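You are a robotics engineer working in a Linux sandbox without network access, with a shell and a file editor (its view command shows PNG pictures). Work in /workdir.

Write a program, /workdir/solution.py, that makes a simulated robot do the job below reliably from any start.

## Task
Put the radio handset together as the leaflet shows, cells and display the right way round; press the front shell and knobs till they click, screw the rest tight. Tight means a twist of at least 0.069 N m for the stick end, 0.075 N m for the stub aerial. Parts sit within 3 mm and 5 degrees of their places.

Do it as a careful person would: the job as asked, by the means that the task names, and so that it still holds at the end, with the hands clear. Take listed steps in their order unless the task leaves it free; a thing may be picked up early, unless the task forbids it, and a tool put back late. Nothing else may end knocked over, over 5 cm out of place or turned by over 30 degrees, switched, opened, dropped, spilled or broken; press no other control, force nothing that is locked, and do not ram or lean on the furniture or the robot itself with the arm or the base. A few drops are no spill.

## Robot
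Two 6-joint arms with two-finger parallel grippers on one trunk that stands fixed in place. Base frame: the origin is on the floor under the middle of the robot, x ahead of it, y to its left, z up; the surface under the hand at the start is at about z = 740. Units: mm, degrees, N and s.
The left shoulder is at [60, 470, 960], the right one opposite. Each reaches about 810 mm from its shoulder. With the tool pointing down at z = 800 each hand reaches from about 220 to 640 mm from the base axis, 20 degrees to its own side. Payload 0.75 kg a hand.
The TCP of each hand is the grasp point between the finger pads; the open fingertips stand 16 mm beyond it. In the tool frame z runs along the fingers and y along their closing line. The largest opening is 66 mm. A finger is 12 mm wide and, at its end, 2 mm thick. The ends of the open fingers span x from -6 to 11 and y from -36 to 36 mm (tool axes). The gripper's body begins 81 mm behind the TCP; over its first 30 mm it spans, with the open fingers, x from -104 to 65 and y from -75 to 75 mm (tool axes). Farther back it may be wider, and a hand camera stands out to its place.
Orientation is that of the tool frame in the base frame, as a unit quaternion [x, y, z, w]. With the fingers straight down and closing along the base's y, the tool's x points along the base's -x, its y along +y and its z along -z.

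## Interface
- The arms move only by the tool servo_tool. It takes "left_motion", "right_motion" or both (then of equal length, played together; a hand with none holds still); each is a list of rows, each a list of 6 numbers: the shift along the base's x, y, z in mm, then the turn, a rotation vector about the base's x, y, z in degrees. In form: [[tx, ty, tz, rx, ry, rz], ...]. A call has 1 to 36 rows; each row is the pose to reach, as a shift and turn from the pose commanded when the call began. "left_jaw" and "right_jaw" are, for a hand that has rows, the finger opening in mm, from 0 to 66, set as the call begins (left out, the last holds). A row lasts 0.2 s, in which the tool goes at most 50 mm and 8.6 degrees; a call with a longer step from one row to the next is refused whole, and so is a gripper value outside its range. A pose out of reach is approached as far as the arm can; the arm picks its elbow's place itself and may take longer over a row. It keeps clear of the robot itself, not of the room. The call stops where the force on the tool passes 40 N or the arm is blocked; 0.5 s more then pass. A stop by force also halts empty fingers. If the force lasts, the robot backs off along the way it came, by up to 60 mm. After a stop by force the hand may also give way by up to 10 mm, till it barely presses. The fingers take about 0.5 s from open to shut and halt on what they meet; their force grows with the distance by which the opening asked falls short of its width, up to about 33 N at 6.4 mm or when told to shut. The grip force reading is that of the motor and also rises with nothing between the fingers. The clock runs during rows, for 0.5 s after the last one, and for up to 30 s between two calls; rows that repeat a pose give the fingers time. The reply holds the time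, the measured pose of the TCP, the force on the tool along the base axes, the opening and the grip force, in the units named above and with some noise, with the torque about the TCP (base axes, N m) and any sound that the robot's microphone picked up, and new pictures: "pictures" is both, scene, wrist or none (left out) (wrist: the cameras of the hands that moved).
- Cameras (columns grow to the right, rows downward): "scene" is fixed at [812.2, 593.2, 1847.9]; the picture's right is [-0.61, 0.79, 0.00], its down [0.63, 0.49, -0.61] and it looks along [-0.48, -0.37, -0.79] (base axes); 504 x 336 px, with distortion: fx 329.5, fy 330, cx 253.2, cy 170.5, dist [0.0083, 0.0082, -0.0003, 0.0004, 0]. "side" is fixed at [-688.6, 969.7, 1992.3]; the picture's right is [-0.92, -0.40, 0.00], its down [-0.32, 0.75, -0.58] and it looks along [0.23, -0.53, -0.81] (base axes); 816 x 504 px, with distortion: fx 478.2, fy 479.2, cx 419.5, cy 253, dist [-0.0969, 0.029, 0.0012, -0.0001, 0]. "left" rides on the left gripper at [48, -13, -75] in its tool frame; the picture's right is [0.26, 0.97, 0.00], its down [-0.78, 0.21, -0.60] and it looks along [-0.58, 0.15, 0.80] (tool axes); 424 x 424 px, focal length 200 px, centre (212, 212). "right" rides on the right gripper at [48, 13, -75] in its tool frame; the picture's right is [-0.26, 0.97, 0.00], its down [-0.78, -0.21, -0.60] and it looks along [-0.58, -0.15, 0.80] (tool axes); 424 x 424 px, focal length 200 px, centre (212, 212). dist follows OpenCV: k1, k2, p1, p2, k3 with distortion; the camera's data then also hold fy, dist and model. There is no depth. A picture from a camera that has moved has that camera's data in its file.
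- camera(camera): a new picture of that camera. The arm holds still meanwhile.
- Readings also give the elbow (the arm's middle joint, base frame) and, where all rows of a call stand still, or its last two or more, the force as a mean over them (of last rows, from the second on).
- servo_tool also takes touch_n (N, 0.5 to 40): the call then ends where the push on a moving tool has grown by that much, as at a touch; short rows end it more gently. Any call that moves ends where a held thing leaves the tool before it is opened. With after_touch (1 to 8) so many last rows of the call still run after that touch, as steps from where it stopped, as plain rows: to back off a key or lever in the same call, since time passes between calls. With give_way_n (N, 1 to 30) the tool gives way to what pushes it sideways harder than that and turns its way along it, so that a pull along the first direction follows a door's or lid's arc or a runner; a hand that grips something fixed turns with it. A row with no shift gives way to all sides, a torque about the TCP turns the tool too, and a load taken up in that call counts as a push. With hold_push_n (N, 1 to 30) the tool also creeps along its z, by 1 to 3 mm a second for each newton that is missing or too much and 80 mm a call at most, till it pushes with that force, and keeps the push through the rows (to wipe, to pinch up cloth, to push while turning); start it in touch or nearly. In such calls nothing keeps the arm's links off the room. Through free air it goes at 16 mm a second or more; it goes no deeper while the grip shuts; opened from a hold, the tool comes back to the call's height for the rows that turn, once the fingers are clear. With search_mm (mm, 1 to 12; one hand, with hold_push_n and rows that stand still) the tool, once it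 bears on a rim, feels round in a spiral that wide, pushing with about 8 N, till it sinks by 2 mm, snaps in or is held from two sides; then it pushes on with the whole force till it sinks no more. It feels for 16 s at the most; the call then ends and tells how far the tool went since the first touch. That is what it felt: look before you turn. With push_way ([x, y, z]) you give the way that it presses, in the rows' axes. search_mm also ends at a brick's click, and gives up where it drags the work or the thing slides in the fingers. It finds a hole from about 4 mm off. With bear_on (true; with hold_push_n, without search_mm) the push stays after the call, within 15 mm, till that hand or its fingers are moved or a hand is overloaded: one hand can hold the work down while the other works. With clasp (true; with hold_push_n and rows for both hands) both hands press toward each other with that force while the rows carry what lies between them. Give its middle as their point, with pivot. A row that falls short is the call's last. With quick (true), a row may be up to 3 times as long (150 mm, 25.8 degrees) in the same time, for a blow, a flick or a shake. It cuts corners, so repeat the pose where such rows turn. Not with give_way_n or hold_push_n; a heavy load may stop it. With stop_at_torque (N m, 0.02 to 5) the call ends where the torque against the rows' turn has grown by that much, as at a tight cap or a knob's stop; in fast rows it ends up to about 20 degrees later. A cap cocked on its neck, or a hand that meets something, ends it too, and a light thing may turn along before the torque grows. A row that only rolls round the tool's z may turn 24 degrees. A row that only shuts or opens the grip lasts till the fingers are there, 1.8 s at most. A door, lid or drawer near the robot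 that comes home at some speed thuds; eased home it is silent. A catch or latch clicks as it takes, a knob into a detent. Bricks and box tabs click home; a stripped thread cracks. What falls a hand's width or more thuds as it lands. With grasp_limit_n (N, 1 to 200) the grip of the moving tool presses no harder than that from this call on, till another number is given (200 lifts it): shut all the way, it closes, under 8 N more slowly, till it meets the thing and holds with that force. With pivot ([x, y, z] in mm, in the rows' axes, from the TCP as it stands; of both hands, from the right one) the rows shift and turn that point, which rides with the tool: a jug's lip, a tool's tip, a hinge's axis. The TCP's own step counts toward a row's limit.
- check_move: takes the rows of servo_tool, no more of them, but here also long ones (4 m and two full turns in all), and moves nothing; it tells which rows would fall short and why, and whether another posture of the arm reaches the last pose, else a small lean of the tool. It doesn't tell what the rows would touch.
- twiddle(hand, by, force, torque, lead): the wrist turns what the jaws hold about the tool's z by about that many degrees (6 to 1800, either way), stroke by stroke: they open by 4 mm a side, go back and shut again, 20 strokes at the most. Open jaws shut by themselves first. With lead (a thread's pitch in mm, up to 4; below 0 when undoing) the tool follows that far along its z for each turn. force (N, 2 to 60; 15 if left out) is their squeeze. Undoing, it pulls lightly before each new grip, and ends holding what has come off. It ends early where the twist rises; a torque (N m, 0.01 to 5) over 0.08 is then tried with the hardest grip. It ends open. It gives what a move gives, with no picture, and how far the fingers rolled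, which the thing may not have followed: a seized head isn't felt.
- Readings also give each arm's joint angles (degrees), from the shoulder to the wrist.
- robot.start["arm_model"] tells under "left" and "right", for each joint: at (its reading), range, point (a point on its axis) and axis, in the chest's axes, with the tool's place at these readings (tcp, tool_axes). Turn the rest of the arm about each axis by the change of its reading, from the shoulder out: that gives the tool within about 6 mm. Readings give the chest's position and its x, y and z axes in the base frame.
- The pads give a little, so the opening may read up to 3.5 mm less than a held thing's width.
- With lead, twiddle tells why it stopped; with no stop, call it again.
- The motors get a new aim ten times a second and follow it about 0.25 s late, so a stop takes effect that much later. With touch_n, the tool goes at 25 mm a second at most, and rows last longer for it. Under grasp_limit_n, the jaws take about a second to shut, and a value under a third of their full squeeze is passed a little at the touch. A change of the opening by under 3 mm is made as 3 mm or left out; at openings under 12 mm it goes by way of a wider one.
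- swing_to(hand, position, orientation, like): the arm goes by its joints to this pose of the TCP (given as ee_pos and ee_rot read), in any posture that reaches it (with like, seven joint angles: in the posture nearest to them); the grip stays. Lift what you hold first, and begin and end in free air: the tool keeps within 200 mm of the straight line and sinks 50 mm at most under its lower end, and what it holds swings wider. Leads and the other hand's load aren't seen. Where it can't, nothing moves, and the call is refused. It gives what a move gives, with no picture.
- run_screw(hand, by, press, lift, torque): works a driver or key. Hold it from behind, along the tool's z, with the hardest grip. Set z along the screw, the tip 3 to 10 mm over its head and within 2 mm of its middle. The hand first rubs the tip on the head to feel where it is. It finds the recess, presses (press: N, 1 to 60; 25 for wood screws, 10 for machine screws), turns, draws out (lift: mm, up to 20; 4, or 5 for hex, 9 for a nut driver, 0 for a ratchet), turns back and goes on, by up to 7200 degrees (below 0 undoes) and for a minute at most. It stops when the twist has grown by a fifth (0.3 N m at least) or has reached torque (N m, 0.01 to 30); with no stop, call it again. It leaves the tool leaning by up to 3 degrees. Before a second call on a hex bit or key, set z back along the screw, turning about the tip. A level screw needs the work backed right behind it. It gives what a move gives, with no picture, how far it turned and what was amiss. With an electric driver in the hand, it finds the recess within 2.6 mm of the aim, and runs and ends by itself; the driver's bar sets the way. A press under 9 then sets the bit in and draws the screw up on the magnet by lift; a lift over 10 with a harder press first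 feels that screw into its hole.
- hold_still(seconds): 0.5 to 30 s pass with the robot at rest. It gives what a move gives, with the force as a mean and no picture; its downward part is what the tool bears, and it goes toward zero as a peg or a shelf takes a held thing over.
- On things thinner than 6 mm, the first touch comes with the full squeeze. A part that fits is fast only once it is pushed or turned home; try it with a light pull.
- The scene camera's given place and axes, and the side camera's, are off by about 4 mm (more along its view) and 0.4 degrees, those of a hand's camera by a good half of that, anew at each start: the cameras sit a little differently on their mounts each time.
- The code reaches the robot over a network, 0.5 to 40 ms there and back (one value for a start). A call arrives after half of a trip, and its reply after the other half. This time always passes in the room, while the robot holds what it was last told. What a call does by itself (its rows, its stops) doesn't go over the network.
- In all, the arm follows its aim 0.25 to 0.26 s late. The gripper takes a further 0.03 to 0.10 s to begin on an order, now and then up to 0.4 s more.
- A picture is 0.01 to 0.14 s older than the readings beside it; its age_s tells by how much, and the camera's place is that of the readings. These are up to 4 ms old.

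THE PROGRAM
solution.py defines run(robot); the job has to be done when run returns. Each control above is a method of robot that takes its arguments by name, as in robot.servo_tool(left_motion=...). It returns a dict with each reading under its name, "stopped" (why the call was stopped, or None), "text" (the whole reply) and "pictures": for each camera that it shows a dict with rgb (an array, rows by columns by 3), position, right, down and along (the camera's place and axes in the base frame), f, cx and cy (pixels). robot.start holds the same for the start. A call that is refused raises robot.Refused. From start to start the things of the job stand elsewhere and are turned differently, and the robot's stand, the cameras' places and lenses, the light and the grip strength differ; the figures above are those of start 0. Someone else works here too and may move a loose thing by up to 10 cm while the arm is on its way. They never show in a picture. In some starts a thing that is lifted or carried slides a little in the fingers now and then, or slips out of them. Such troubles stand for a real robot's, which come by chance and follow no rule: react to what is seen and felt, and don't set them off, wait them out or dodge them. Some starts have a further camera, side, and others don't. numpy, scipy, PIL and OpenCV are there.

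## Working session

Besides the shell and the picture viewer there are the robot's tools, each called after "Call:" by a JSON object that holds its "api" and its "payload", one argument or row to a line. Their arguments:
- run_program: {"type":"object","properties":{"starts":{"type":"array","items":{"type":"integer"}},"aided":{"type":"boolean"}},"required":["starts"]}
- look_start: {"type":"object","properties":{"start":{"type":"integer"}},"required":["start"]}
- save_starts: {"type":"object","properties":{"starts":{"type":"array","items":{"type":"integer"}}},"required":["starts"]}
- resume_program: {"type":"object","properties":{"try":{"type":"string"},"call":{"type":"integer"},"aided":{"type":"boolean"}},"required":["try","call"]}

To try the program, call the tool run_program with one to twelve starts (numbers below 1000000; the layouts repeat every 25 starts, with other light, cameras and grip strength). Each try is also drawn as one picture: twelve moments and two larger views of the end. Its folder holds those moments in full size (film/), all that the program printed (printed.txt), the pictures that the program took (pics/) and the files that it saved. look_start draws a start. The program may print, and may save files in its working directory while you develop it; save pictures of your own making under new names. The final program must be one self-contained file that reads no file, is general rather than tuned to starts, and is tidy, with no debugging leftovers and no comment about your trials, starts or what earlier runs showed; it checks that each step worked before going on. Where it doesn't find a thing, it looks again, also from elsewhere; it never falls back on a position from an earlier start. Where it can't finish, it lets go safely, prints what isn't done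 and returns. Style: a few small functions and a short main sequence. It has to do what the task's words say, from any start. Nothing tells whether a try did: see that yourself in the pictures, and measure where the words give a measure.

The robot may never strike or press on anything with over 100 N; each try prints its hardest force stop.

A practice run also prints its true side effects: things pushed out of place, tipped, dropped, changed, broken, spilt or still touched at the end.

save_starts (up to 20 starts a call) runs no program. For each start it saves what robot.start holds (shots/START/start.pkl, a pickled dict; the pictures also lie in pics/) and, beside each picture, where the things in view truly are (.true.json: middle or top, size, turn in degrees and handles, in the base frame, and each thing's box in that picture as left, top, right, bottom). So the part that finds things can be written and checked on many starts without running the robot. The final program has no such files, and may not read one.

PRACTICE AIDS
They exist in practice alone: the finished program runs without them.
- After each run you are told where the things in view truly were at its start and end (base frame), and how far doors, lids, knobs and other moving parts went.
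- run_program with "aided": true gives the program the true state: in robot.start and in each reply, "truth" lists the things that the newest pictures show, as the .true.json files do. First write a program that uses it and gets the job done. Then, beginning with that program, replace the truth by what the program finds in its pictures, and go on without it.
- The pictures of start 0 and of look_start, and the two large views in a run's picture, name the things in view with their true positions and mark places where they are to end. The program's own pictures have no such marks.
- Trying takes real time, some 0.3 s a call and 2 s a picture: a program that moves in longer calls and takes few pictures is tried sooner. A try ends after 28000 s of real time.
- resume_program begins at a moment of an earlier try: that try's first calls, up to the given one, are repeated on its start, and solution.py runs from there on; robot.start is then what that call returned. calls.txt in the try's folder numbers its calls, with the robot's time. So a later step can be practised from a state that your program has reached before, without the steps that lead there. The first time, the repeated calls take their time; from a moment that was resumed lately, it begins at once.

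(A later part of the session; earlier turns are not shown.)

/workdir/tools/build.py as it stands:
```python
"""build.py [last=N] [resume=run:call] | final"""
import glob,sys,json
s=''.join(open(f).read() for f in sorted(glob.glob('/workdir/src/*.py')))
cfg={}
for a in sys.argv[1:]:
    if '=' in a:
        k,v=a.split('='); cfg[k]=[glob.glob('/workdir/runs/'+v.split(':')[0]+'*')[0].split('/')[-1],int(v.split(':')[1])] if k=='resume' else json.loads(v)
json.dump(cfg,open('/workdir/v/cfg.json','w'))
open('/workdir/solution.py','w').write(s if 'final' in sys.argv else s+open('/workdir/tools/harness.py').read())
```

View /workdir/v/a.png

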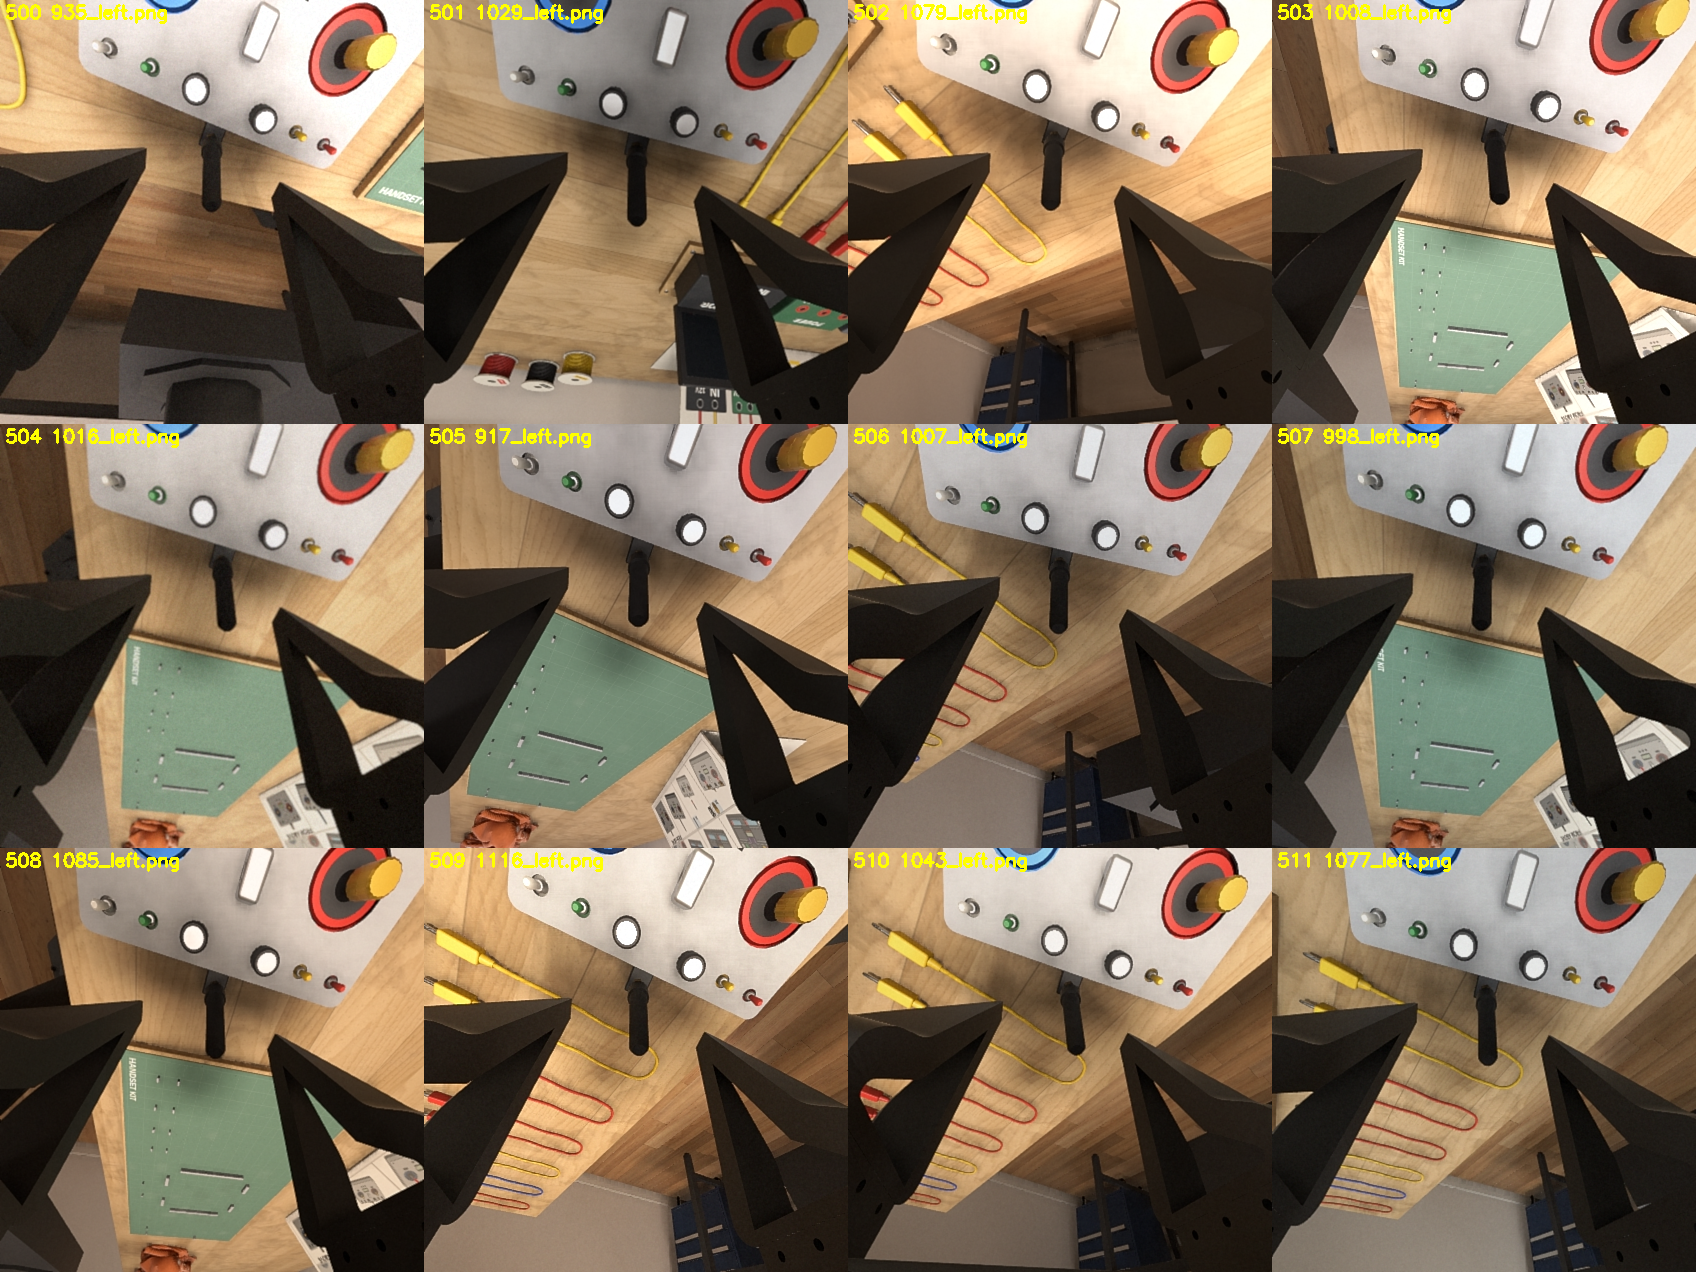

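Call:
{"api": "run_program", "payload": {
  "starts": [512,513,514,515,516,517,518,519,520,521,522,523]
}}

```text
start 512: the program ran to its end; ended at 1762 s after 925 calls; force stops 0; side effects: none; picture: runs/039_start512/film.png
truly, at the start (base frame, mm): handset cell middle [316.0, 334.0, 763.0], turned -156.0 degrees; handset cell middle [327.0, 235.0, 763.0], turned 28.0 degrees; radio module middle [321.0, -223.0, 763.0], turned -62.0 degrees; display unit middle [336.0, -93.0, 767.0], turned 17.0 degrees; toggle switch middle [511.0, -101.0, 778.0], turned 141.0 degrees; toggle switch middle [634.0, -292.0, 764.0], turned -25.0 degrees; toggle switch middle [287.0, -118.0, 764.0], turned -137.0 degrees; toggle switch middle [594.0, -308.0, 764.0], turned 0.0 degrees; potentiometer middle [326.0, -313.0, 760.0], turned -94.0 degrees; stick gimbal middle [600.0, 16.0, 779.0], turned 156.0 degrees; potentiometer middle [507.0, -137.0, 774.0], turned -1.0 degrees; stick gimbal middle [629.0, 151.0, 773.0], turned 98.0 degrees; trim knob middle [360.0, -209.0, 761.0], turned -90.0 degrees; stick end middle [460.0, -130.0, 761.0], turned 15.0 degrees; trim knob middle [379.0, -288.0, 761.0], turned 71.0 degrees; stick end middle [278.0, -67.0, 747.0], turned -108.0 degrees
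truly, at the end (base frame, mm): handset cell middle [434.0, 579.0, 753.0], turned -172.0 degrees; handset cell middle [342.0, 566.0, 753.0], turned -172.0 degrees; radio module middle [398.0, 506.0, 753.0], turned 8.0 degrees; display unit middle [392.0, 542.0, 757.0], turned -171.0 degrees; toggle switch middle [476.0, 485.0, 768.0], turned -81.0 degrees; toggle switch middle [452.0, 482.0, 768.0], turned 8.0 degrees; toggle switch middle [353.0, 468.0, 768.0], turned -171.0 degrees; toggle switch middle [329.0, 464.0, 768.0], turned -172.0 degrees; potentiometer middle [380.0, 471.0, 764.0], turned -172.0 degrees; stick gimbal middle [447.0, 528.0, 769.0], turned 8.0 degrees; potentiometer middle [424.0, 478.0, 764.0], turned 98.0 degrees; stick gimbal middle [344.0, 513.0, 769.0], turned -82.0 degrees; trim knob middle [424.0, 478.0, 783.0], turned 56.0 degrees; stick end middle [344.0, 513.0, 795.0], turned -48.0 degrees; trim knob middle [380.0, 471.0, 783.0], turned 172.0 degrees; stick end middle [447.0, 528.0, 795.0], turned 127.0 degrees
radio module: it is not where it was
The handset is put together.

start 513: the program ran to its end; ended at 1718 s after 891 calls; force stops 0; side effects: none; picture: runs/039_start513/film.png
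truly, at the start (base frame, mm): handset cell middle [393.0, 309.0, 763.0], turned 9.0 degrees; handset cell middle [369.0, 167.0, 763.0], turned 47.0 degrees; radio module middle [634.0, -308.0, 757.0], turned 104.0 degrees; display unit middle [393.0, 76.0, 767.0], turned -4.0 degrees; toggle switch middle [383.0, -292.0, 778.0], turned 3.0 degrees; toggle switch middle [519.0, -192.0, 778.0], turned -155.0 degrees; toggle switch middle [345.0, 34.0, 747.0], turned -129.0 degrees; toggle switch middle [346.0, -205.0, 764.0], turned 120.0 degrees; potentiometer middle [490.0, 182.0, 774.0], turned 170.0 degrees; stick gimbal middle [630.0, -201.0, 779.0], turned -79.0 degrees; potentiometer middle [459.0, -188.0, 774.0], turned -160.0 degrees; stick gimbal middle [625.0, -107.0, 779.0], turned 129.0 degrees; trim knob middle [410.0, -209.0, 761.0], turned -90.0 degrees; stick end middle [402.0, -53.0, 761.0], turned 152.0 degrees; trim knob middle [410.0, -256.0, 761.0], turned -90.0 degrees; stick end middle [541.0, -117.0, 761.0], turned -149.0 degrees
truly, at the end (base frame, mm): handset cell middle [440.0, 446.0, 753.0], turned 29.0 degrees; handset cell middle [523.0, 491.0, 753.0], turned 29.0 degrees; radio module middle [449.0, 527.0, 753.0], turned 28.0 degrees; display unit middle [466.0, 496.0, 757.0], turned 29.0 degrees; toggle switch middle [369.0, 520.0, 768.0], turned -61.0 degrees; toggle switch middle [390.0, 532.0, 768.0], turned -61.0 degrees; toggle switch middle [478.0, 579.0, 768.0], turned 119.0 degrees; toggle switch middle [499.0, 591.0, 768.0], turned 119.0 degrees; potentiometer middle [453.0, 566.0, 764.0], turned 119.0 degrees; stick gimbal middle [410.0, 490.0, 769.0], turned 119.0 degrees; potentiometer middle [414.0, 545.0, 764.0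], turned -61.0 degrees; stick gimbal middle [502.0, 540.0, 769.0], turned 119.0 degrees; trim knob middle [414.0, 545.0, 783.0], turned -151.0 degrees; trim knob middle [453.0, 566.0, 783.0], turned 31.0 degrees; stick end middle [410.0, 490.0, 796.0], turned -119.0 degrees; handset front shell middle [460.0, 508.0, 771.0], turned 28.0 degrees
The handset is put together.

start 514: the program ran to its end; ended at 1686 s after 948 calls; force stops 0; side effects: none; picture: runs/039_start514/film.png
truly, at the start (base frame, mm): handset cell middle [428.0, 335.0, 749.0], turned 47.0 degrees; handset cell middle [365.0, 153.0, 763.0], turned 90.0 degrees; radio module middle [351.0, -104.0, 763.0], turned 153.0 degrees; display unit middle [299.0, -381.0, 753.0], turned -178.0 degrees; toggle switch middle [324.0, -235.0, 778.0], turned -81.0 degrees; toggle switch middle [324.0, -304.0, 778.0], turned 168.0 degrees; toggle switch middle [368.0, -212.0, 778.0], turned -41.0 degrees; toggle switch middle [409.0, -355.0, 764.0], turned 108.0 degrees; potentiometer middle [316.0, 4.0, 774.0], turned 25.0 degrees; stick gimbal middle [597.0, -182.0, 779.0], turned 18.0 degrees; potentiometer middle [289.0, -133.0, 760.0], turned -57.0 degrees; stick gimbal middle [645.0, -289.0, 772.0], turned -43.0 degrees; trim knob middle [356.0, -168.0, 761.0], turned -36.0 degrees; stick end middle [273.0, -198.0, 747.0], turned 119.0 degrees; trim knob middle [360.0, -306.0, 761.0], turned -90.0 degrees; stick end middle [288.0, -90.0, 747.0], turned -162.0 degrees
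truly, at the end (base frame, mm): handset cell middle [456.0, 533.0, 753.0], turned -180.0 degrees; handset cell middle [362.0, 532.0, 753.0], turned -180.0 degrees; radio module middle [409.0, 466.0, 753.0], turned -180.0 degrees; display unit middle [299.0, -381.0, 753.0], turned -178.0 degrees; toggle switch middle [324.0, -235.0, 778.0], turned -81.0 degrees; toggle switch middle [324.0, -304.0, 778.0], turned 168.0 degrees; toggle switch middle [368.0, -212.0, 778.0], turned -41.0 degrees; toggle switch middle [409.0, -355.0, 764.0], turned 108.0 degrees; potentiometer middle [316.0, 4.0, 774.0], turned 25.0 degrees; stick gimbal middle [597.0, -182.0, 779.0], turned 18.0 degrees; potentiometer middle [289.0, -133.0, 760.0], turned -57.0 degrees; stick gimbal middle [646.0, -289.0, 772.0], turned -43.0 degrees; stick end middle [273.0, -198.0, 747.0], turned 119.0 degrees; trim knob middle [360.0, -306.0, 761.0], turned -90.0 degrees; handset front shell middle [500.0, 218.0, 773.0], turned -2.0 degrees; stub aerial middle [495.0, -310.0, 794.0], turned -90.0 degrees
display: it is not in sight
display: it is not where it was
display: it is not where it was
display: it is not where it was
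display: it is not where it was
display: it is not where it was
display: it is not where it was
display: it is not where it was
display: it is not where it was
display: it is not where it was
display: something is in the way
display: it is not where it was
display: it is not where it was
display: it is not where it was
display: it is not where it was
Stopped: gave up on the display. Not done: display, red toggle, yellow toggle, green toggle, white toggle, potentiometer, potentiometer, red gimbal, blue gimbal, front shell, knob, knob, stick end, stick end, aerial

start 515: the program ran to its end; ended at 1913 s after 966 calls; force stops 0; side effects: none; picture: runs/039_start515/film.png
truly, at the start (base frame, mm): handset cell middle [467.0, 281.0, 749.0], turned -18.0 degrees; handset cell middle [376.0, 103.0, 763.0], turned 103.0 degrees; radio module middle [468.0, -406.0, 758.0], turned 127.0 degrees; display unit middle [395.0, 15.0, 767.0], turned -63.0 degrees; toggle switch middle [571.0, -185.0, 778.0], turned -113.0 degrees; toggle switch middle [325.0, -231.0, 764.0], turned -34.0 degrees; toggle switch middle [608.0, -428.0, 764.0], turned 106.0 degrees; toggle switch middle [399.0, -422.0, 764.0], turned -84.0 degrees; potentiometer middle [387.0, -50.0, 774.0], turned -22.0 degrees; stick gimbal middle [681.0, -337.0, 773.0], turned 174.0 degrees; potentiometer middle [334.0, -187.0, 747.0], turned -4.0 degrees; stick gimbal middle [606.0, -267.0, 779.0], turned -2.0 degrees; trim knob middle [420.0, -304.0, 761.0], turned -122.0 degrees; stick end middle [499.0, -241.0, 761.0], turned 43.0 degrees; trim knob middle [410.0, -356.0, 761.0], turned -90.0 degrees; stick end middle [477.0, -329.0, 761.0], turned -63.0 degrees
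truly, at the end (base frame, mm): handset cell middle [424.0, 365.0, 753.0], turned 13.0 degrees; radio module middle [455.0, 441.0, 753.0], turned -167.0 degrees; display unit middle [463.0, 406.0, 757.0], turned 13.0 degrees; toggle switch middle [376.0, 456.0, 768.0], turned 13.0 degrees; toggle switch middle [399.0, 461.0, 768.0], turned 13.0 degrees; toggle switch middle [496.0, 484.0, 768.0], turned -167.0 degrees; toggle switch middle [520.0, 489.0, 768.0], turned -77.0 degrees; potentiometer middle [426.0, 468.0, 764.0], turned -77.0 degrees; stick gimbal middle [407.0, 416.0, 769.0], turned 13.0 degrees; potentiometer middle [469.0, 477.0, 764.0], turned -167.0 degrees; stick gimbal middle [508.0, 439.0, 769.0], turned -77.0 degrees; trim knob middle [469.0, 477.0, 783.0], turned 68.0 degrees; stick end middle [508.0, 439.0, 795.0], turned -60.0 degrees; trim knob middle [426.0, 468.0, 783.0], turned -118.0 degrees; stick end middle [407.0, 416.0, 796.0], turned -119.0 degrees; handset front shell middle [460.0, 420.0, 771.0], turned 13.0 degrees
stick end: the stud is not there
The handset is put together.

start 516: the program ran to its end; ended at 1955 s after 1009 calls; force stops 0; side effects: none; picture: runs/039_start516/film.png
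truly, at the start (base frame, mm): handset cell middle [430.0, 232.0, 749.0], turned -176.0 degrees; handset cell middle [338.0, 104.0, 749.0], turned 101.0 degrees; radio module middle [537.0, -275.0, 763.0], turned -66.0 degrees; display unit middle [347.0, -293.0, 762.0], turned 7.0 degrees; toggle switch middle [391.0, -192.0, 778.0], turned 150.0 degrees; toggle switch middle [410.0, -116.0, 778.0], turned -128.0 degrees; toggle switch middle [419.0, -460.0, 764.0], turned 106.0 degrees; toggle switch middle [363.0, -238.0, 778.0], turned 10.0 degrees; potentiometer middle [562.0, -234.0, 774.0], turned 10.0 degrees; stick gimbal middle [707.0, -417.0, 765.0], turned 102.0 degrees; potentiometer middle [514.0, -483.0, 760.0], turned -31.0 degrees; stick gimbal middle [674.0, -160.0, 775.0], turned -19.0 degrees; trim knob middle [410.0, -312.0, 761.0], turned 32.0 degrees; stick end middle [422.0, 9.0, 761.0], turned 10.0 degrees; trim knob middle [424.0, -373.0, 761.0], turned -123.0 degrees; stick end middle [345.0, -402.0, 747.0], turned -106.0 degrees
truly, at the end (base frame, mm): handset cell middle [514.0, 345.0, 753.0], turned 11.0 degrees; handset cell middle [421.0, 328.0, 753.0], turned 11.0 degrees; radio module middle [455.0, 403.0, 753.0], turned 11.0 degrees; display unit middle [462.0, 367.0, 757.0], turned 11.0 degrees; toggle switch middle [376.0, 421.0, 768.0], turned -170.0 degrees; toggle switch middle [400.0, 425.0, 768.0], turned -79.0 degrees; toggle switch middle [498.0, 444.0, 768.0], turned 101.0 degrees; toggle switch middle [522.0, 448.0, 768.0], turned 11.0 degrees; potentiometer middle [427.0, 430.0, 764.0], turned 11.0 degrees; stick gimbal middle [407.0, 379.0, 769.0], turned -79.0 degrees; potentiometer middle [471.0, 439.0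, 764.0], turned 11.0 degrees; stick gimbal middle [509.0, 399.0, 769.0], turned -79.0 degrees; trim knob middle [471.0, 439.0, 783.0], turned -136.0 degrees; trim knob middle [427.0, 430.0, 783.0], turned -114.0 degrees; stick end middle [407.0, 379.0, 795.0], turned 0.0 degrees; handset front shell middle [459.0, 381.0, 771.0], turned 11.0 degrees
front shell: it is not where it was
The handset is put together.

start 517: the program ran to its end; ended at 1908 s after 971 calls; force stops 0; side effects: none; picture: runs/039_start517/film.png
truly, at the start (base frame, mm): handset cell middle [391.0, 444.0, 749.0], turned 12.0 degrees; handset cell middle [365.0, 253.0, 763.0], turned 90.0 degrees; radio module middle [291.0, -73.0, 756.0], turned -51.0 degrees; display unit middle [477.0, -90.0, 767.0], turned 145.0 degrees; toggle switch middle [441.0, -270.0, 764.0], turned -160.0 degrees; toggle switch middle [518.0, -179.0, 778.0], turned -100.0 degrees; toggle switch middle [321.0, -32.0, 778.0], turned -13.0 degrees; toggle switch middle [355.0, 149.0, 778.0], turned -159.0 degrees; potentiometer middle [278.0, 118.0, 760.0], turned 167.0 degrees; stick gimbal middle [630.0, -159.0, 773.0], turned -7.0 degrees; potentiometer middle [292.0, -134.0, 760.0], turned -123.0 degrees; stick gimbal middle [626.0, 55.0, 774.0], turned -170.0 degrees; trim knob middle [359.0, -171.0, 761.0], turned -123.0 degrees; stick end middle [272.0, 347.0, 747.0], turned -153.0 degrees; trim knob middle [366.0, -296.0, 747.0], turned 61.0 degrees; stick end middle [298.0, 274.0, 747.0], turned 78.0 degrees
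truly, at the end (base frame, mm): handset cell middle [456.0, 640.0, 753.0], turned 178.0 degrees; handset cell middle [362.0, 642.0, 753.0], turned 178.0 degrees; radio module middle [407.0, 574.0, 753.0], turned 178.0 degrees; display unit middle [408.0, 610.0, 757.0], turned 178.0 degrees; toggle switch middle [480.0, 541.0, 768.0], turned 178.0 degrees; toggle switch middle [456.0, 541.0, 768.0], turned 178.0 degrees; toggle switch middle [356.0, 544.0, 768.0], turned -2.0 degrees; toggle switch middle [332.0, 544.0, 768.0], turned 89.0 degrees; potentiometer middle [428.0, 542.0, 764.0], turned 179.0 degrees; stick gimbal middle [459.0, 587.0, 769.0], turned -2.0 degrees; potentiometer middle [384.0, 543.0, 764.0], turned -2.0 degrees; stick gimbal middle [355.0, 590.0, 769.0], turned -2.0 degrees; trim knob middle [428.0, 542.0, 783.0], turned -6.0 degrees; stick end middle [459.0, 587.0, 795.0], turned -161.0 degrees; trim knob middle [384.0, 543.0, 783.0], turned -18.0 degrees; handset front shell middle [407.0, 596.0, 771.0], turned 178.0 degrees
cell: the fingers are 0.0 mm apart
potentiometer: something is in the way
The handset is put together.

start 518: the program ran to its end; ended at 1746 s after 917 calls; force stops 0; side effects: none; picture: runs/039_start518/film.png
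truly, at the start (base frame, mm): handset cell middle [378.0, 296.0, 763.0], turned 163.0 degrees; handset cell middle [379.0, 226.0, 763.0], turned -72.0 degrees; radio module middle [530.0, -307.0, 757.0], turned -82.0 degrees; display unit middle [438.0, -104.0, 767.0], turned -99.0 degrees; toggle switch middle [582.0, -144.0, 778.0], turned -39.0 degrees; toggle switch middle [325.0, -151.0, 764.0], turned -81.0 degrees; toggle switch middle [325.0, -59.0, 764.0], turned -46.0 degrees; toggle switch middle [479.0, -198.0, 778.0], turned -62.0 degrees; potentiometer middle [338.0, 14.0, 760.0], turned 92.0 degrees; stick gimbal middle [658.0, -188.0, 779.0], turned 135.0 degrees; potentiometer middle [553.0, -347.0, 760.0], turned -55.0 degrees; stick gimbal middle [656.0, -67.0, 779.0], turned -4.0 degrees; stick end middle [333.0, 158.0, 747.0], turned -140.0 degrees; trim knob middle [395.0, -333.0, 747.0], turned -108.0 degrees; stick end middle [325.0, 206.0, 747.0], turned -142.0 degrees; handset front shell middle [547.0, 282.0, 773.0], turned 60.0 degrees
truly, at the end (base frame, mm): handset cell middle [375.0, 577.0, 753.0], turned -93.0 degrees; handset cell middle [369.0, 483.0, 753.0], turned -93.0 degrees; radio module middle [439.0, 526.0, 753.0], turned -93.0 degrees; display unit middle [403.0, 528.0, 757.0], turned -93.0 degrees; toggle switch middle [475.0, 598.0, 768.0], turned -93.0 degrees; toggle switch middle [473.0, 575.0, 768.0], turned -93.0 degrees; toggle switch middle [468.0, 475.0, 768.0], turned 177.0 degrees; toggle switch middle [467.0, 451.0, 768.0], turned 177.0 degrees; potentiometer middle [470.0, 503.0, 764.0], turned -93.0 degrees; stick gimbal middle [428.0, 579.0, 769.0], turned 177.0 degrees; stick gimbal middle [422.0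, 475.0, 769.0], turned -3.0 degrees; trim knob middle [472.0, 547.0, 783.0], turned 78.0 degrees; stick end middle [428.0, 579.0, 795.0], turned -140.0 degrees; trim knob middle [470.0, 503.0, 783.0], turned 54.0 degrees; handset front shell middle [417.0, 528.0, 771.0], turned -93.0 degrees; stub aerial middle [503.0, 523.0, 809.0], turned -8.0 degrees
blue gimbal: it is not where it was
The handset is put together.

start 519: the program ran to its end; ended at 1889 s after 985 calls; force stops 0; side effects: none; picture: runs/039_start519/film.png
truly, at the start (base frame, mm): handset cell middle [460.0, 185.0, 763.0], turned 175.0 degrees; handset cell middle [390.0, 87.0, 749.0], turned 75.0 degrees; radio module middle [633.0, -477.0, 752.0], turned 140.0 degrees; display unit middle [595.0, -275.0, 767.0], turned 90.0 degrees; toggle switch middle [399.0, -64.0, 764.0], turned 56.0 degrees; toggle switch middle [431.0, -217.0, 778.0], turned -145.0 degrees; toggle switch middle [386.0, -290.0, 764.0], turned -111.0 degrees; toggle switch middle [694.0, -473.0, 764.0], turned 13.0 degrees; potentiometer middle [509.0, -311.0, 774.0], turned 176.0 degrees; stick gimbal middle [676.0, -394.0, 779.0], turned 106.0 degrees; potentiometer middle [545.0, -267.0, 774.0], turned 162.0 degrees; stick gimbal middle [687.0, -301.0, 779.0], turned 11.0 degrees; trim knob middle [460.0, -359.0, 761.0], turned -90.0 degrees; stick end middle [504.0, 140.0, 761.0], turned 58.0 degrees; trim knob middle [427.0, -465.0, 748.0], turned 4.0 degrees; stick end middle [434.0, -3.0, 761.0], turned 13.0 degrees
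truly, at the end (base frame, mm): handset cell middle [465.0, 308.0, 753.0], turned 15.0 degrees; handset cell middle [556.0, 332.0, 753.0], turned 14.0 degrees; radio module middle [493.0, 385.0, 753.0], turned -166.0 degrees; display unit middle [502.0, 350.0, 757.0], turned 15.0 degrees; toggle switch middle [413.0, 398.0, 768.0], turned -166.0 degrees; toggle switch middle [436.0, 404.0, 768.0], turned -75.0 degrees; toggle switch middle [533.0, 429.0, 768.0], turned -76.0 degrees; toggle switch middle [557.0, 435.0, 768.0], turned 14.0 degrees; potentiometer middle [506.0, 422.0, 764.0], turned -75.0 degrees; stick gimbal middle [446.0, 359.0, 769.0], turned -166.0 degrees; potentiometer middle [464.0, 411.0, 764.0], turned 105.0 degrees; stick gimbal middle [547.0, 385.0, 769.0], turned -76.0 degrees; trim knob middle [506.0, 422.0, 783.0], turned 123.0 degrees; stick end middle [547.0, 385.0, 796.0], turned -27.0 degrees; trim knob middle [464.0, 411.0, 783.0], turned -128.0 degrees; stick end middle [446.0, 359.0, 795.0], turned 16.0 degrees
The handset is put together.

start 520: the program ran to its end; ended at 1827 s after 970 calls; force stops 1, the hardest at 42 N; side effects: none; picture: runs/039_start520/film.png
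truly, at the start (base frame, mm): handset cell middle [444.0, 372.0, 749.0], turned 170.0 degrees; handset cell middle [392.0, 237.0, 763.0], turned 65.0 degrees; radio module middle [650.0, -317.0, 749.0], turned -118.0 degrees; display unit middle [411.0, 68.0, 767.0], turned 89.0 degrees; toggle switch middle [339.0, -261.0, 764.0], turned 5.0 degrees; toggle switch middle [334.0, -60.0, 764.0], turned 134.0 degrees; toggle switch middle [325.0, -168.0, 764.0], turned -169.0 degrees; toggle switch middle [577.0, -339.0, 764.0], turned 75.0 degrees; potentiometer middle [376.0, -231.0, 774.0], turned 162.0 degrees; stick gimbal middle [643.0, -254.0, 779.0], turned -179.0 degrees; potentiometer middle [441.0, -140.0, 774.0], turned 116.0 degrees; stick gimbal middle [682.0, 66.0, 772.0], turned 6.0 degrees; trim knob middle [402.0, -156.0, 761.0], turned -141.0 degrees; stick end middle [408.0, -38.0, 761.0], turned -95.0 degrees; trim knob middle [404.0, -277.0, 761.0], turned 150.0 degrees; stick end middle [406.0, -118.0, 761.0], turned -125.0 degrees
truly, at the end (base frame, mm): handset cell middle [496.0, 475.0, 753.0], turned 84.0 degrees; handset cell middle [505.0, 569.0, 753.0], turned 84.0 degrees; radio module middle [434.0, 530.0, 753.0], turned -96.0 degrees; display unit middle [470.0, 526.0, 757.0], turned 84.0 degrees; toggle switch middle [395.0, 459.0, 768.0], turned -96.0 degrees; toggle switch middle [397.0, 483.0, 768.0], turned -6.0 degrees; toggle switch middle [407.0, 583.0, 768.0], turned 174.0 degrees; toggle switch middle [410.0, 606.0, 768.0], turned 84.0 degrees; potentiometer middle [404.0, 555.0, 764.0], turned -96.0 degrees; stick gimbal middle [443.0, 476.0, 769.0], turned -6.0 degrees; potentiometer middle [400.0, 511.0, 764.0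], turned 174.0 degrees; stick gimbal middle [453.0, 580.0, 769.0], turned 174.0 degrees; trim knob middle [404.0, 555.0, 783.0], turned 135.0 degrees; stick end middle [443.0, 476.0, 795.0], turned 10.0 degrees; trim knob middle [400.0, 511.0, 783.0], turned 89.0 degrees; handset front shell middle [456.0, 527.0, 771.0], turned 84.0 degrees
blue gimbal: it is not where it was
The handset is put together.

start 521: the program ran to its end; ended at 1715 s after 857 calls; force stops 0; side effects: none; picture: runs/039_start521/film.png
truly, at the start (base frame, mm): handset cell middle [324.0, 331.0, 749.0], turned -23.0 degrees; handset cell middle [330.0, 130.0, 763.0], turned 119.0 degrees; radio module middle [325.0, -54.0, 763.0], turned 13.0 degrees; display unit middle [448.0, 100.0, 767.0], turned 0.0 degrees; toggle switch middle [380.0, -175.0, 778.0], turned 159.0 degrees; toggle switch middle [481.0, -223.0, 778.0], turned -76.0 degrees; toggle switch middle [335.0, -343.0, 778.0], turned -40.0 degrees; toggle switch middle [273.0, -241.0, 764.0], turned -99.0 degrees; potentiometer middle [456.0, -335.0, 774.0], turned -136.0 degrees; stick gimbal middle [625.0, -265.0, 775.0], turned 50.0 degrees; potentiometer middle [501.0, -264.0, 774.0], turned 93.0 degrees; stick gimbal middle [636.0, -32.0, 772.0], turned 8.0 degrees; trim knob middle [369.0, -269.0, 761.0], turned 38.0 degrees; stick end middle [321.0, -110.0, 761.0], turned -29.0 degrees; trim knob middle [374.0, -316.0, 761.0], turned -59.0 degrees; stick end middle [319.0, -167.0, 761.0], turned 24.0 degrees
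truly, at the end (base frame, mm): handset cell middle [371.0, 434.0, 753.0], turned -2.0 degrees; radio module middle [420.0, 500.0, 753.0], turned 178.0 degrees; display unit middle [419.0, 464.0, 757.0], turned -2.0 degrees; toggle switch middle [348.0, 534.0, 768.0], turned -92.0 degrees; toggle switch middle [372.0, 533.0, 768.0], turned -92.0 degrees; toggle switch middle [471.0, 530.0, 768.0], turned -2.0 degrees; toggle switch middle [495.0, 529.0, 768.0], turned -92.0 degrees; potentiometer middle [443.0, 531.0, 764.0], turned 178.0 degrees; stick gimbal middle [368.0, 487.0, 769.0], turned 88.0 degrees; potentiometer middle [399.0, 532.0, 764.0], turned 178.0 degrees; stick gimbal middle [472.0, 484.0, 769.0], turned -2.0 degrees; trim knob middle [399.0, 532.0, 783.0], turned -74.0 degrees; stick end middle [368.0, 487.0, 795.0], turned 154.0 degrees; trim knob middle [443.0, 531.0, 783.0], turned 31.0 degrees; stick end middle [472.0, 484.0, 796.0], turned -38.0 degrees; handset front shell middle [420.0, 478.0, 771.0], turned -2.0 degrees
The handset is put together.

start 522: the program ran to its end; ended at 1799 s after 964 calls; force stops 0; side effects: none; picture: runs/039_start522/film.png
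truly, at the start (base frame, mm): handset cell middle [364.0, 362.0, 749.0], turned 154.0 degrees; handset cell middle [325.0, 189.0, 763.0], turned -69.0 degrees; radio module middle [414.0, -166.0, 763.0], turned -139.0 degrees; display unit middle [341.0, -99.0, 767.0], turned -84.0 degrees; toggle switch middle [500.0, -187.0, 778.0], turned -166.0 degrees; toggle switch middle [328.0, -228.0, 778.0], turned -21.0 degrees; toggle switch middle [290.0, -171.0, 764.0], turned -157.0 degrees; toggle switch middle [467.0, -196.0, 778.0], turned 39.0 degrees; potentiometer middle [458.0, -343.0, 774.0], turned -161.0 degrees; stick gimbal middle [557.0, -215.0, 779.0], turned 45.0 degrees; potentiometer middle [347.0, 64.0, 774.0], turned 134.0 degrees; stick gimbal middle [606.0, 7.0, 779.0], turned -81.0 degrees; trim knob middle [360.0, -259.0, 761.0], turned -90.0 degrees; stick end middle [278.0, 28.0, 747.0], turned 1.0 degrees; trim knob middle [369.0, -368.0, 748.0], turned 28.0 degrees; stick end middle [351.0, -171.0, 761.0], turned 85.0 degrees
truly, at the end (base frame, mm): handset cell middle [474.0, 536.0, 753.0], turned 180.0 degrees; radio module middle [427.0, 470.0, 753.0], turned -180.0 degrees; display unit middle [427.0, 506.0, 757.0], turned -180.0 degrees; toggle switch middle [501.0, 438.0, 768.0], turned 180.0 degrees; toggle switch middle [477.0, 438.0, 768.0], turned 180.0 degrees; toggle switch middle [377.0, 438.0, 768.0], turned 0.0 degrees; toggle switch middle [353.0, 438.0, 768.0], turned 90.0 degrees; potentiometer middle [405.0, 438.0, 764.0], turned -90.0 degrees; stick gimbal middle [479.0, 483.0, 769.0], turned 90.0 degrees; potentiometer middle [449.0, 437.0, 764.0], turned 0.0 degrees; stick gimbal middle [375.0, 484.0, 769.0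], turned 0.0 degrees; trim knob middle [405.0, 438.0, 783.0], turned -70.0 degrees; stick end middle [479.0, 483.0, 795.0], turned -22.0 degrees; trim knob middle [449.0, 437.0, 783.0], turned 13.0 degrees; handset front shell middle [427.0, 492.0, 771.0], turned 180.0 degrees; stub aerial middle [427.0, 406.0, 809.0], turned -102.0 degrees
display: it is not in its seat
The handset is put together.

start 523: the program ran to its end; ended at 1842 s after 941 calls; force stops 1, the hardest at 42 N; side effects: none; picture: runs/039_start523/film.png
truly, at the start (base frame, mm): handset cell middle [386.0, 339.0, 749.0], turned -5.0 degrees; handset cell middle [303.0, 200.0, 761.0], turned 178.0 degrees; radio module middle [455.0, -301.0, 763.0], turned -89.0 degrees; display unit middle [495.0, -175.0, 767.0], turned 90.0 degrees; toggle switch middle [341.0, -381.0, 764.0], turned 29.0 degrees; toggle switch middle [389.0, -260.0, 778.0], turned -177.0 degrees; toggle switch middle [438.0, -140.0, 778.0], turned -125.0 degrees; toggle switch middle [525.0, -400.0, 764.0], turned -80.0 degrees; potentiometer middle [400.0, -377.0, 760.0], turned 105.0 degrees; stick gimbal middle [579.0, -304.0, 779.0], turned -74.0 degrees; potentiometer middle [404.0, -142.0, 774.0], turned 94.0 degrees; stick gimbal middle [634.0, -144.0, 772.0], turned 84.0 degrees; trim knob middle [360.0, -259.0, 761.0], turned -90.0 degrees; stick end middle [400.0, 200.0, 761.0], turned 36.0 degrees; trim knob middle [360.0, -306.0, 761.0], turned -90.0 degrees; stick end middle [513.0, -274.0, 761.0], turned -53.0 degrees
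truly, at the end (base frame, mm): handset cell middle [471.0, 530.0, 753.0], turned 174.0 degrees; handset cell middle [378.0, 541.0, 753.0], turned 174.0 degrees; radio module middle [418.0, 470.0, 753.0], turned 174.0 degrees; display unit middle [422.0, 505.0, 757.0], turned 174.0 degrees; toggle switch middle [488.0, 429.0, 768.0], turned -96.0 degrees; toggle switch middle [464.0, 432.0, 768.0], turned 84.0 degrees; toggle switch middle [365.0, 443.0, 768.0], turned 174.0 degrees; toggle switch middle [341.0, 446.0, 768.0], turned 174.0 degrees; potentiometer middle [392.0, 440.0, 764.0], turned -96.0 degrees; stick gimbal middle [471.0, 478.0, 769.0], turned -96.0 degrees; potentiometer middle [436.0, 435.0, 764.0], turned -6.0 degrees; stick gimbal middle [368.0, 489.0, 769.0], turned -6.0 degrees; trim knob middle [436.0, 435.0, 783.0], turned -145.0 degrees; stick end middle [471.0, 478.0, 795.0], turned -3.0 degrees; trim knob middle [392.0, 440.0, 783.0], turned -93.0 degrees; stick end middle [368.0, 489.0, 795.0], turned 33.0 degrees
front shell: it does not click
The handset is put together.
```

```bash
cd /workdir; cat tools/harness.py; ls runs/039_start514/pics | grep png | sort -n | head -24 | tr '\n' ' '; cat runs/039_start514/pics/$(ls runs/039_start514/pics | grep json | sort -n | sed -n 6p)
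```

```text
# ================================================================ DEV HARNESS
import os, pickle, sys, time, traceback, json, copyreg
np.set_printoptions(linewidth=200, suppress=True, precision=1)
CFG = json.load(open('/workdir/v/cfg.json'))
KINDS = {k.name: k for k in CLEAREST_FIRST + [BACK]}
LOG = open('log.txt', 'w'); DEV = dict(n=0, views=[], calls=[], stack=[], part=None, t0=time.time())
_print = print
def print(*a, **k):
    if str(a[0]).startswith(("Stopped", "The handset", "calls")) or "Error" in str(a[0]): _print(*a, **k)
def say(*a): _print(f"[{DEV['n']}]", *a, file=LOG, flush=True)
class Rec:
    def __init__(s, r): s.r = r; s.start = r.start; s.Refused = r.Refused
    def __getattr__(s, n):
        def f(**k):
            x = getattr(s.r, n)(**k); DEV['n'] += 1
            DEV['calls'].append((DEV['n'], n, '/'.join(DEV['stack']), k, {q: y for q, y in x.items() if q not in ('pictures',)}))
            if x.get('truth'): DEV['truth'] = x['truth']
            if x.get('stopped'): say('   STOP', x['stopped'][:150])
            for q in x:
                if 'sound' in q or 'hear' in q: say('   SOUND', q, x[q])
            return x
        return f
def state(b):
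    return dict(arms=[{k: v for k, v in vars(a).items() if k not in ('robot', 'reply', 'other')} for a in b.arms],
                parts=[{k: (tuple(v._replace(arm=None)) if k == 'leg' and v else v) for k, v in vars(p).items() if k not in ('kind', 'seat', 'entry', 'fixing', 'torque', 'travel')} for p in [b.shell] + b.parts], mat=b.mat)
def restore(b, s):
    for a, d in zip(b.arms, s['arms']): vars(a).update(d)
    for p, d in zip([b.shell] + b.parts, s['parts']):
        vars(p).update(d)
        if p.leg: p.leg = Leg(*p.leg)._replace(arm=b.left)
        if 'fast' not in d: p.fast = p.seated and p.fixing != SET
    b.mat = s['mat']
def brief(f): return f"{f[:3,3]} tilt {np.degrees(np.arccos(np.clip(f[2,2],-1,1))):.0f}"
def versus(part, frame):
    key = {'front shell': 'front', 'potentiometer': 'potent', 'stick end': 'stick end', 'back shell': 'back', 'radio module': 'radio'}.get(part.kind.name, part.kind.name.split()[-1])
    c = part.kind.shape.corners; cen = apply(frame, ((c.max(0) + c.min(0)) / 2)[None])[0]
    ts = [t for t in DEV.get('truth', []) if key in t['name'] and 'centre' in t]
    if not ts: return ''
    t = min(ts, key=lambda t: norm(cen - t['centre'])); return f"truth err {cen - t['centre']} tilt {t['tilt']} yaw {t['yaw']}"
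def hook(name, before=None, after=None):
    f = globals()[name]
    def g(*a, **k):
        DEV['stack'].append(name)
        try:
            if before: before(*a, **k)
            r = f(*a, **k)
            if after: after(r, *a, **k)
            return r
        except Mishap as e:
            if not getattr(e, 'told', 0): e.told = 1; say('MISHAP', '/'.join(DEV['stack']), e)
            raise
        finally: DEV['stack'].pop()
    globals()[name] = g
_look = Arm.look
def look(a, *r, **k):
    v = _look(a, *r, **k); b = DEV['bench']
    DEV['views'].append(dict(n=DEV['n'], tag='/'.join(DEV['stack']), arm=a.name, joints=v.joints, opening=v.opening, shade=v.shade, png=cv2.imencode('.png', v.rgb)[1],
        part=([b.shell] + b.parts).index(DEV['part']) if DEV['part'] else -1, state=pickle.loads(pickle.dumps(state(b))), truth=DEV.get('truth'), held=a.held))
    return v
Arm.look = look
_move = Arm.move
def move(a, target, *r, **k):
    try: _move(a, target, *r, **k)
    finally: say('    move', DEV['stack'][-1:], step_between(target, a.tool), 'F', a.reply[a.name + '_contact_force'], 'w', a.opening)
Arm.move = move
class Done(Exception): pass
def checkpoint(b, part):
    DEV['part'] = part; i = ([b.shell] + b.parts).index(part)
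    os.makedirs('ck', exist_ok=True); pickle.dump(state(b), open(f"ck/{DEV['n']}.pkl", 'wb'))
    if DEV.get('bd') is not b.backdrop: DEV['bd'] = b.backdrop; np.savez_compressed('ck/backdrop', b.backdrop)
    say(f"== part {i} {part.kind.name} real {time.time() - DEV['t0']:.0f}s cpu {time.process_time():.0f}s")
    if i > CFG.get('last', 99): raise Done
exec(open('/workdir/tools/hooks.py').read())
_run, _init = run, Bench.__init__
def init(b, robot):
    _init(b, robot); DEV['bench'] = b
    if CFG.get('resume'):
        d, n = CFG['resume']; restore(b, pickle.load(open(f'/workdir/runs/{d}/ck/{n}.pkl', 'rb'))); DEV['n'] = n
        b.backdrop = np.load(f'/workdir/runs/{d}/ck/backdrop.npz')['arr_0']
        for name in ('survey', 'get_bearings', 'take_stock'):
            def once(*a, name=name, f=globals()[name]): globals()[name] = f
            globals()[name] = once
Bench.__init__ = init
def run(robot):
    try: _run(Rec(robot))
    except Done: pass
    except Exception: say(traceback.format_exc()); print(traceback.format_exc().strip().split("\n")[-1][:150])
    pickle.dump((DEV['views'], DEV['calls']), open('rec.pkl', 'wb'))
    say('END'); print(f"calls {DEV['n']} real {time.time() - DEV['t0']:.0f}s cpu {time.process_time():.0f}s")
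000_left.png 000_right.png 000_scene.png 000_side.png 004_right.png 007_right.png 009_right.png 011_right.png 014_right.png 016_right.png 019_right.png 021_right.png 023_right.png 025_right.png 029_left.png 031_left.png 033_left.png 036_left.png 038_left.png 040_left.png 043_left.png 045_left.png 047_left.png 049_left.png {"position": [361.3, -429.1, 999.3], "right": [-0.9715, 0.0261, -0.2354], "down": [-0.064, 0.9279, 0.3671], "along": [0.228, 0.3717, -0.8999], "f": 200.4, "cx": 212.0, "cy": 212.0, "age_s": 0.029}
```

```bash
cd /workdir; python - <<'E'
import cv2,numpy as np,glob
fs=sorted(glob.glob('runs/039_start514/pics/*_right.png'),key=lambda f:int(f.split('/')[-1].split('_')[0]))[1:7]
ims=[]
for f in fs:
    im=cv2.imread(f); cv2.putText(im,f.split("/")[-1],(5,18),0,.6,(0,255,255),2); ims.append(im)
cv2.imwrite('v/a.png',np.vstack([np.hstack(ims[i:i+3]) for i in (0,3)]))
E
python tools/build.py last=0; cat tools/hooks.py; cat tools/ds.py
```

```text
for n_ in ('survey','get_bearings','look_around','travel','put_down','check_hole','insert','sinks_in','let_go','approach','straddle','take_hold','lift','check_seat','free_hands','seek_handset','press_home','screw_home','hover','park'): hook(n_)
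hook('take_stock', after=lambda r,b,v: say('stock', b.mat[:3,3], [p.kind.name for p in b.parts if p.frame is None]))
hook('move_on', before=checkpoint); hook('fasten', before=checkpoint); hook('recover', before=checkpoint)
hook('seek', before=lambda b,p: say('SEEK'), after=lambda r,b,p: say('  found', brief(p.frame), p.seated, versus(p,p.frame)))
hook('plan', after=lambda L,b,p: say(f' plan {L.arm.name} cost {L.cost:.1f} final {L.final} w {L.width} open {L.opening} tilt {tilt(p.frame@L.grip):.0f}/{tilt(L.target@L.grip):.0f} from', brief(p.frame), 'to', brief(L.target)))
hook('track', after=lambda r,b,p,v: say('  track', brief(r), 'moved', step_between(p.frame,r), 'q %.2f'%quality([v],p.kind.shape,r[None],nearby(b.things(p),r[:3,3],80))[0], versus(p,r)))
def _hb(b,*a): DEV['before']=b.shell.frame
hook('track_handset', before=_hb, after=lambda r,b,*a: say('  handset moved', step_between(DEV['before'],b.shell.frame)))
hook('track_in_hand', after=lambda r,p,v,h: say('  in hand moved', step_between(h,r)))
hook('touch_stud', after=lambda r,a,h,e: say('  EXCESS %.1f'%r))
hook('sinks_in', after=lambda r,p,a,h: say('  sinks', r, step_between(h,a.tool)))
hook('shows_seated', after=lambda r,b,p,v: say('  shows seated', r, versus(p,p.frame)))
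hook('tighten', after=lambda r,a,t: say('  tighten', r, a.twist, versus(DEV['part'],DEV['part'].frame)))
_bd,_roll=Arm.bear_down,Arm.roll
def bear_down(a,t,f):
    try: _bd(a,t,f)
    finally: say('    press',f,step_between(t,a.tool)[:3],a.tool[:3,3],a.reply[a.name+'_contact_force'])
def roll(a,t,**k):
    try: _roll(a,t,**k)
    finally: say('    roll %.0f'%t,a.tool[:3,3],'T',a.twist,versus(DEV['part'],DEV['part'].frame))
Arm.bear_down,Arm.roll=bear_down,roll
hook('look_over', after=lambda r,b,ps: say('INSPECT doubts', [p.kind.name for p in ps if p.in_doubt]))
hook('seat_votes', after=lambda r,b,ps,v: say('  votes', r))
hook('look_at_seat')
_fr=Arm.feel_round
def feel_round(a,w):
    t=a.tool
    try: return _fr(a,w)
    finally: say('    FEEL', step_between(t,a.tool), a.reply[a.name+'_contact_force'], str(a.reply['stopped'])[28:120])
Arm.feel_round=feel_round
from rp import *
KEY={'front shell':'front','potentiometer':'potent','stick end':'stick end','back shell':'back','radio module':'radio'}
def cen(kind,f):
    c=kind.shape.corners; return apply(f,((c.max(0)+c.min(0))/2)[None])[...,0,:]
def truth_of(kind,f,T):
    ts=[t for t in T or [] if KEY.get(kind.name,kind.name.split()[-1]) in t['name'] and 'centre' in t]
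    return min(ts,key=lambda t:norm(cen(kind,f)-t['centre'])) if ts else None
def tiltof(f): return np.degrees(np.arccos(np.clip(f[2,2],-1,1)))
def runs(pat=('021','023','024','026','028','029','03','04','05')):
    return [d.split('/')[-2] for d in sorted(glob.glob('/workdir/runs/*/rec.pkl')) if d.split('/')[-2].startswith(tuple(pat))]
def cases(tag,pat=None):
    for run in (runs(pat) if pat else runs()):
        R=Rp(run)
        for r in R.V:
            if r['tag'].split('/')[-1]==tag and r['part']>=0 and r['truth']:
                b,p,v=R.get(r); v.run=run[:3]+'_'+run[9:]; v.id=f'{v.run}:{v.n}'; yield b,p,v
def case(i):
    run,n=i.split(':'); b,p,v=Rp(run.replace('_','_start')).at(int(n)); v.id=i; return b,p,v
def pmap(f,items):
    import multiprocessing as mp
    global _F,_I; _F,_I=f,items
    with mp.Pool(2) as P: return P.map(_call,range(len(items)),4)
def _call(i): return _F(_I[i])
def ids(tag,pat=None): return [(run,k) for run in (runs(pat) if pat else runs()) for k,r in enumerate(RP(run).V) if r['tag'].split('/')[-1]==tag and r['part']>=0 and r['truth']]
_R={}
def RP(run):
    if run not in _R:
        _R[run]=Rp(run); _R[run].calls=None
        for r in _R[run].V: r['png']=r['png'] if r['tag'].split('/')[-1]!='survey' or r['part']<0 else None
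    return _R[run]
def get(i):
    run,k=i; b,p,v=RP(run).get(RP(run).V[k]); v.run=run[:3]+'_'+run[9:]; v.id=f'{v.run}:{v.n}'; return b,p,v
def gauge(b):
    m=b.mat[:3,3]; return np.array([m[0]-(np.round((m[0]-10)/50)*50+10),m[1]-(np.round((m[1]-30)/50)*50+30),0])
```

View /workdir/v/a.png

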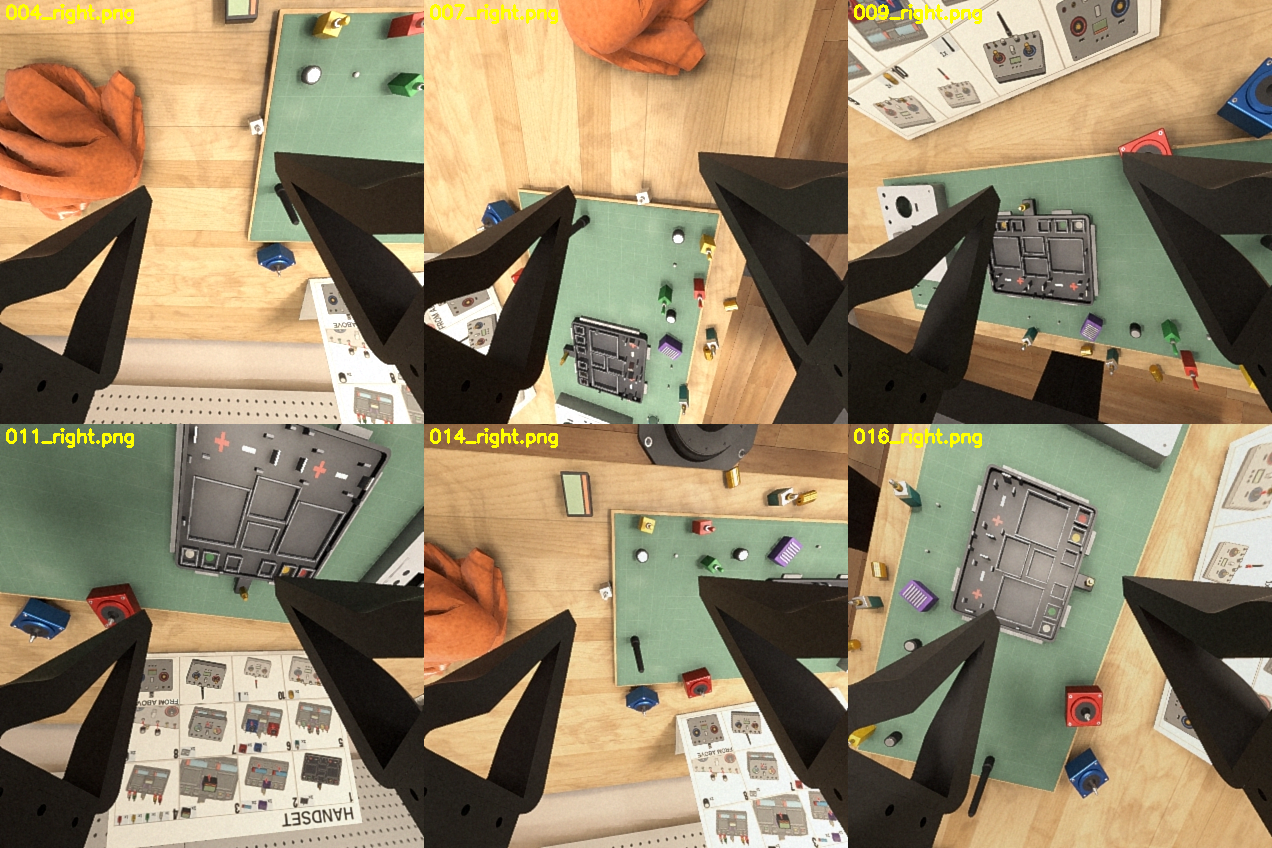

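```bash
cd /workdir; python tools/build.py last=-1; ls tools; ls runs | sed 's/_start.*//' | sort | uniq -c | tail -12 | tr '\n' ' '
```

```text
__pycache__
ba.py
both.py
brief.py
build.py
cal0.py
cl.py
colstat.py
cover.py
det.py
dev.py
dry.py
ds.py
el.py
fingerfit.py
fitk.py
fitk2.py
fitk3.py
gauge.py
harness.py
hooks.py
hs.py
inh.py
inh2.py
ins.py
kn.py
lagdata.py
lib.py
lint.py
lst.py
mont.py
ortho.py
par.sh
partfit.py
plot.py
pn.py
rig.py
rp.py
s.sh
seat.py
shellfit.py
show.py
sk.py
stat.py
stat2.py
sub.py
sv.py
sweep.py
sweep2.py
t1.py
t10.py
t11.py
t2.py
t3.py
t4.py
t458.py
t5.py
t6.py
t7.py
t8.py
t9.py
trk.py
tt.py
up.py
      1 028       1 029       8 030       1 031       2 032       2 033      12 034      12 035      12 036      12 037      12 038      12 039 
```

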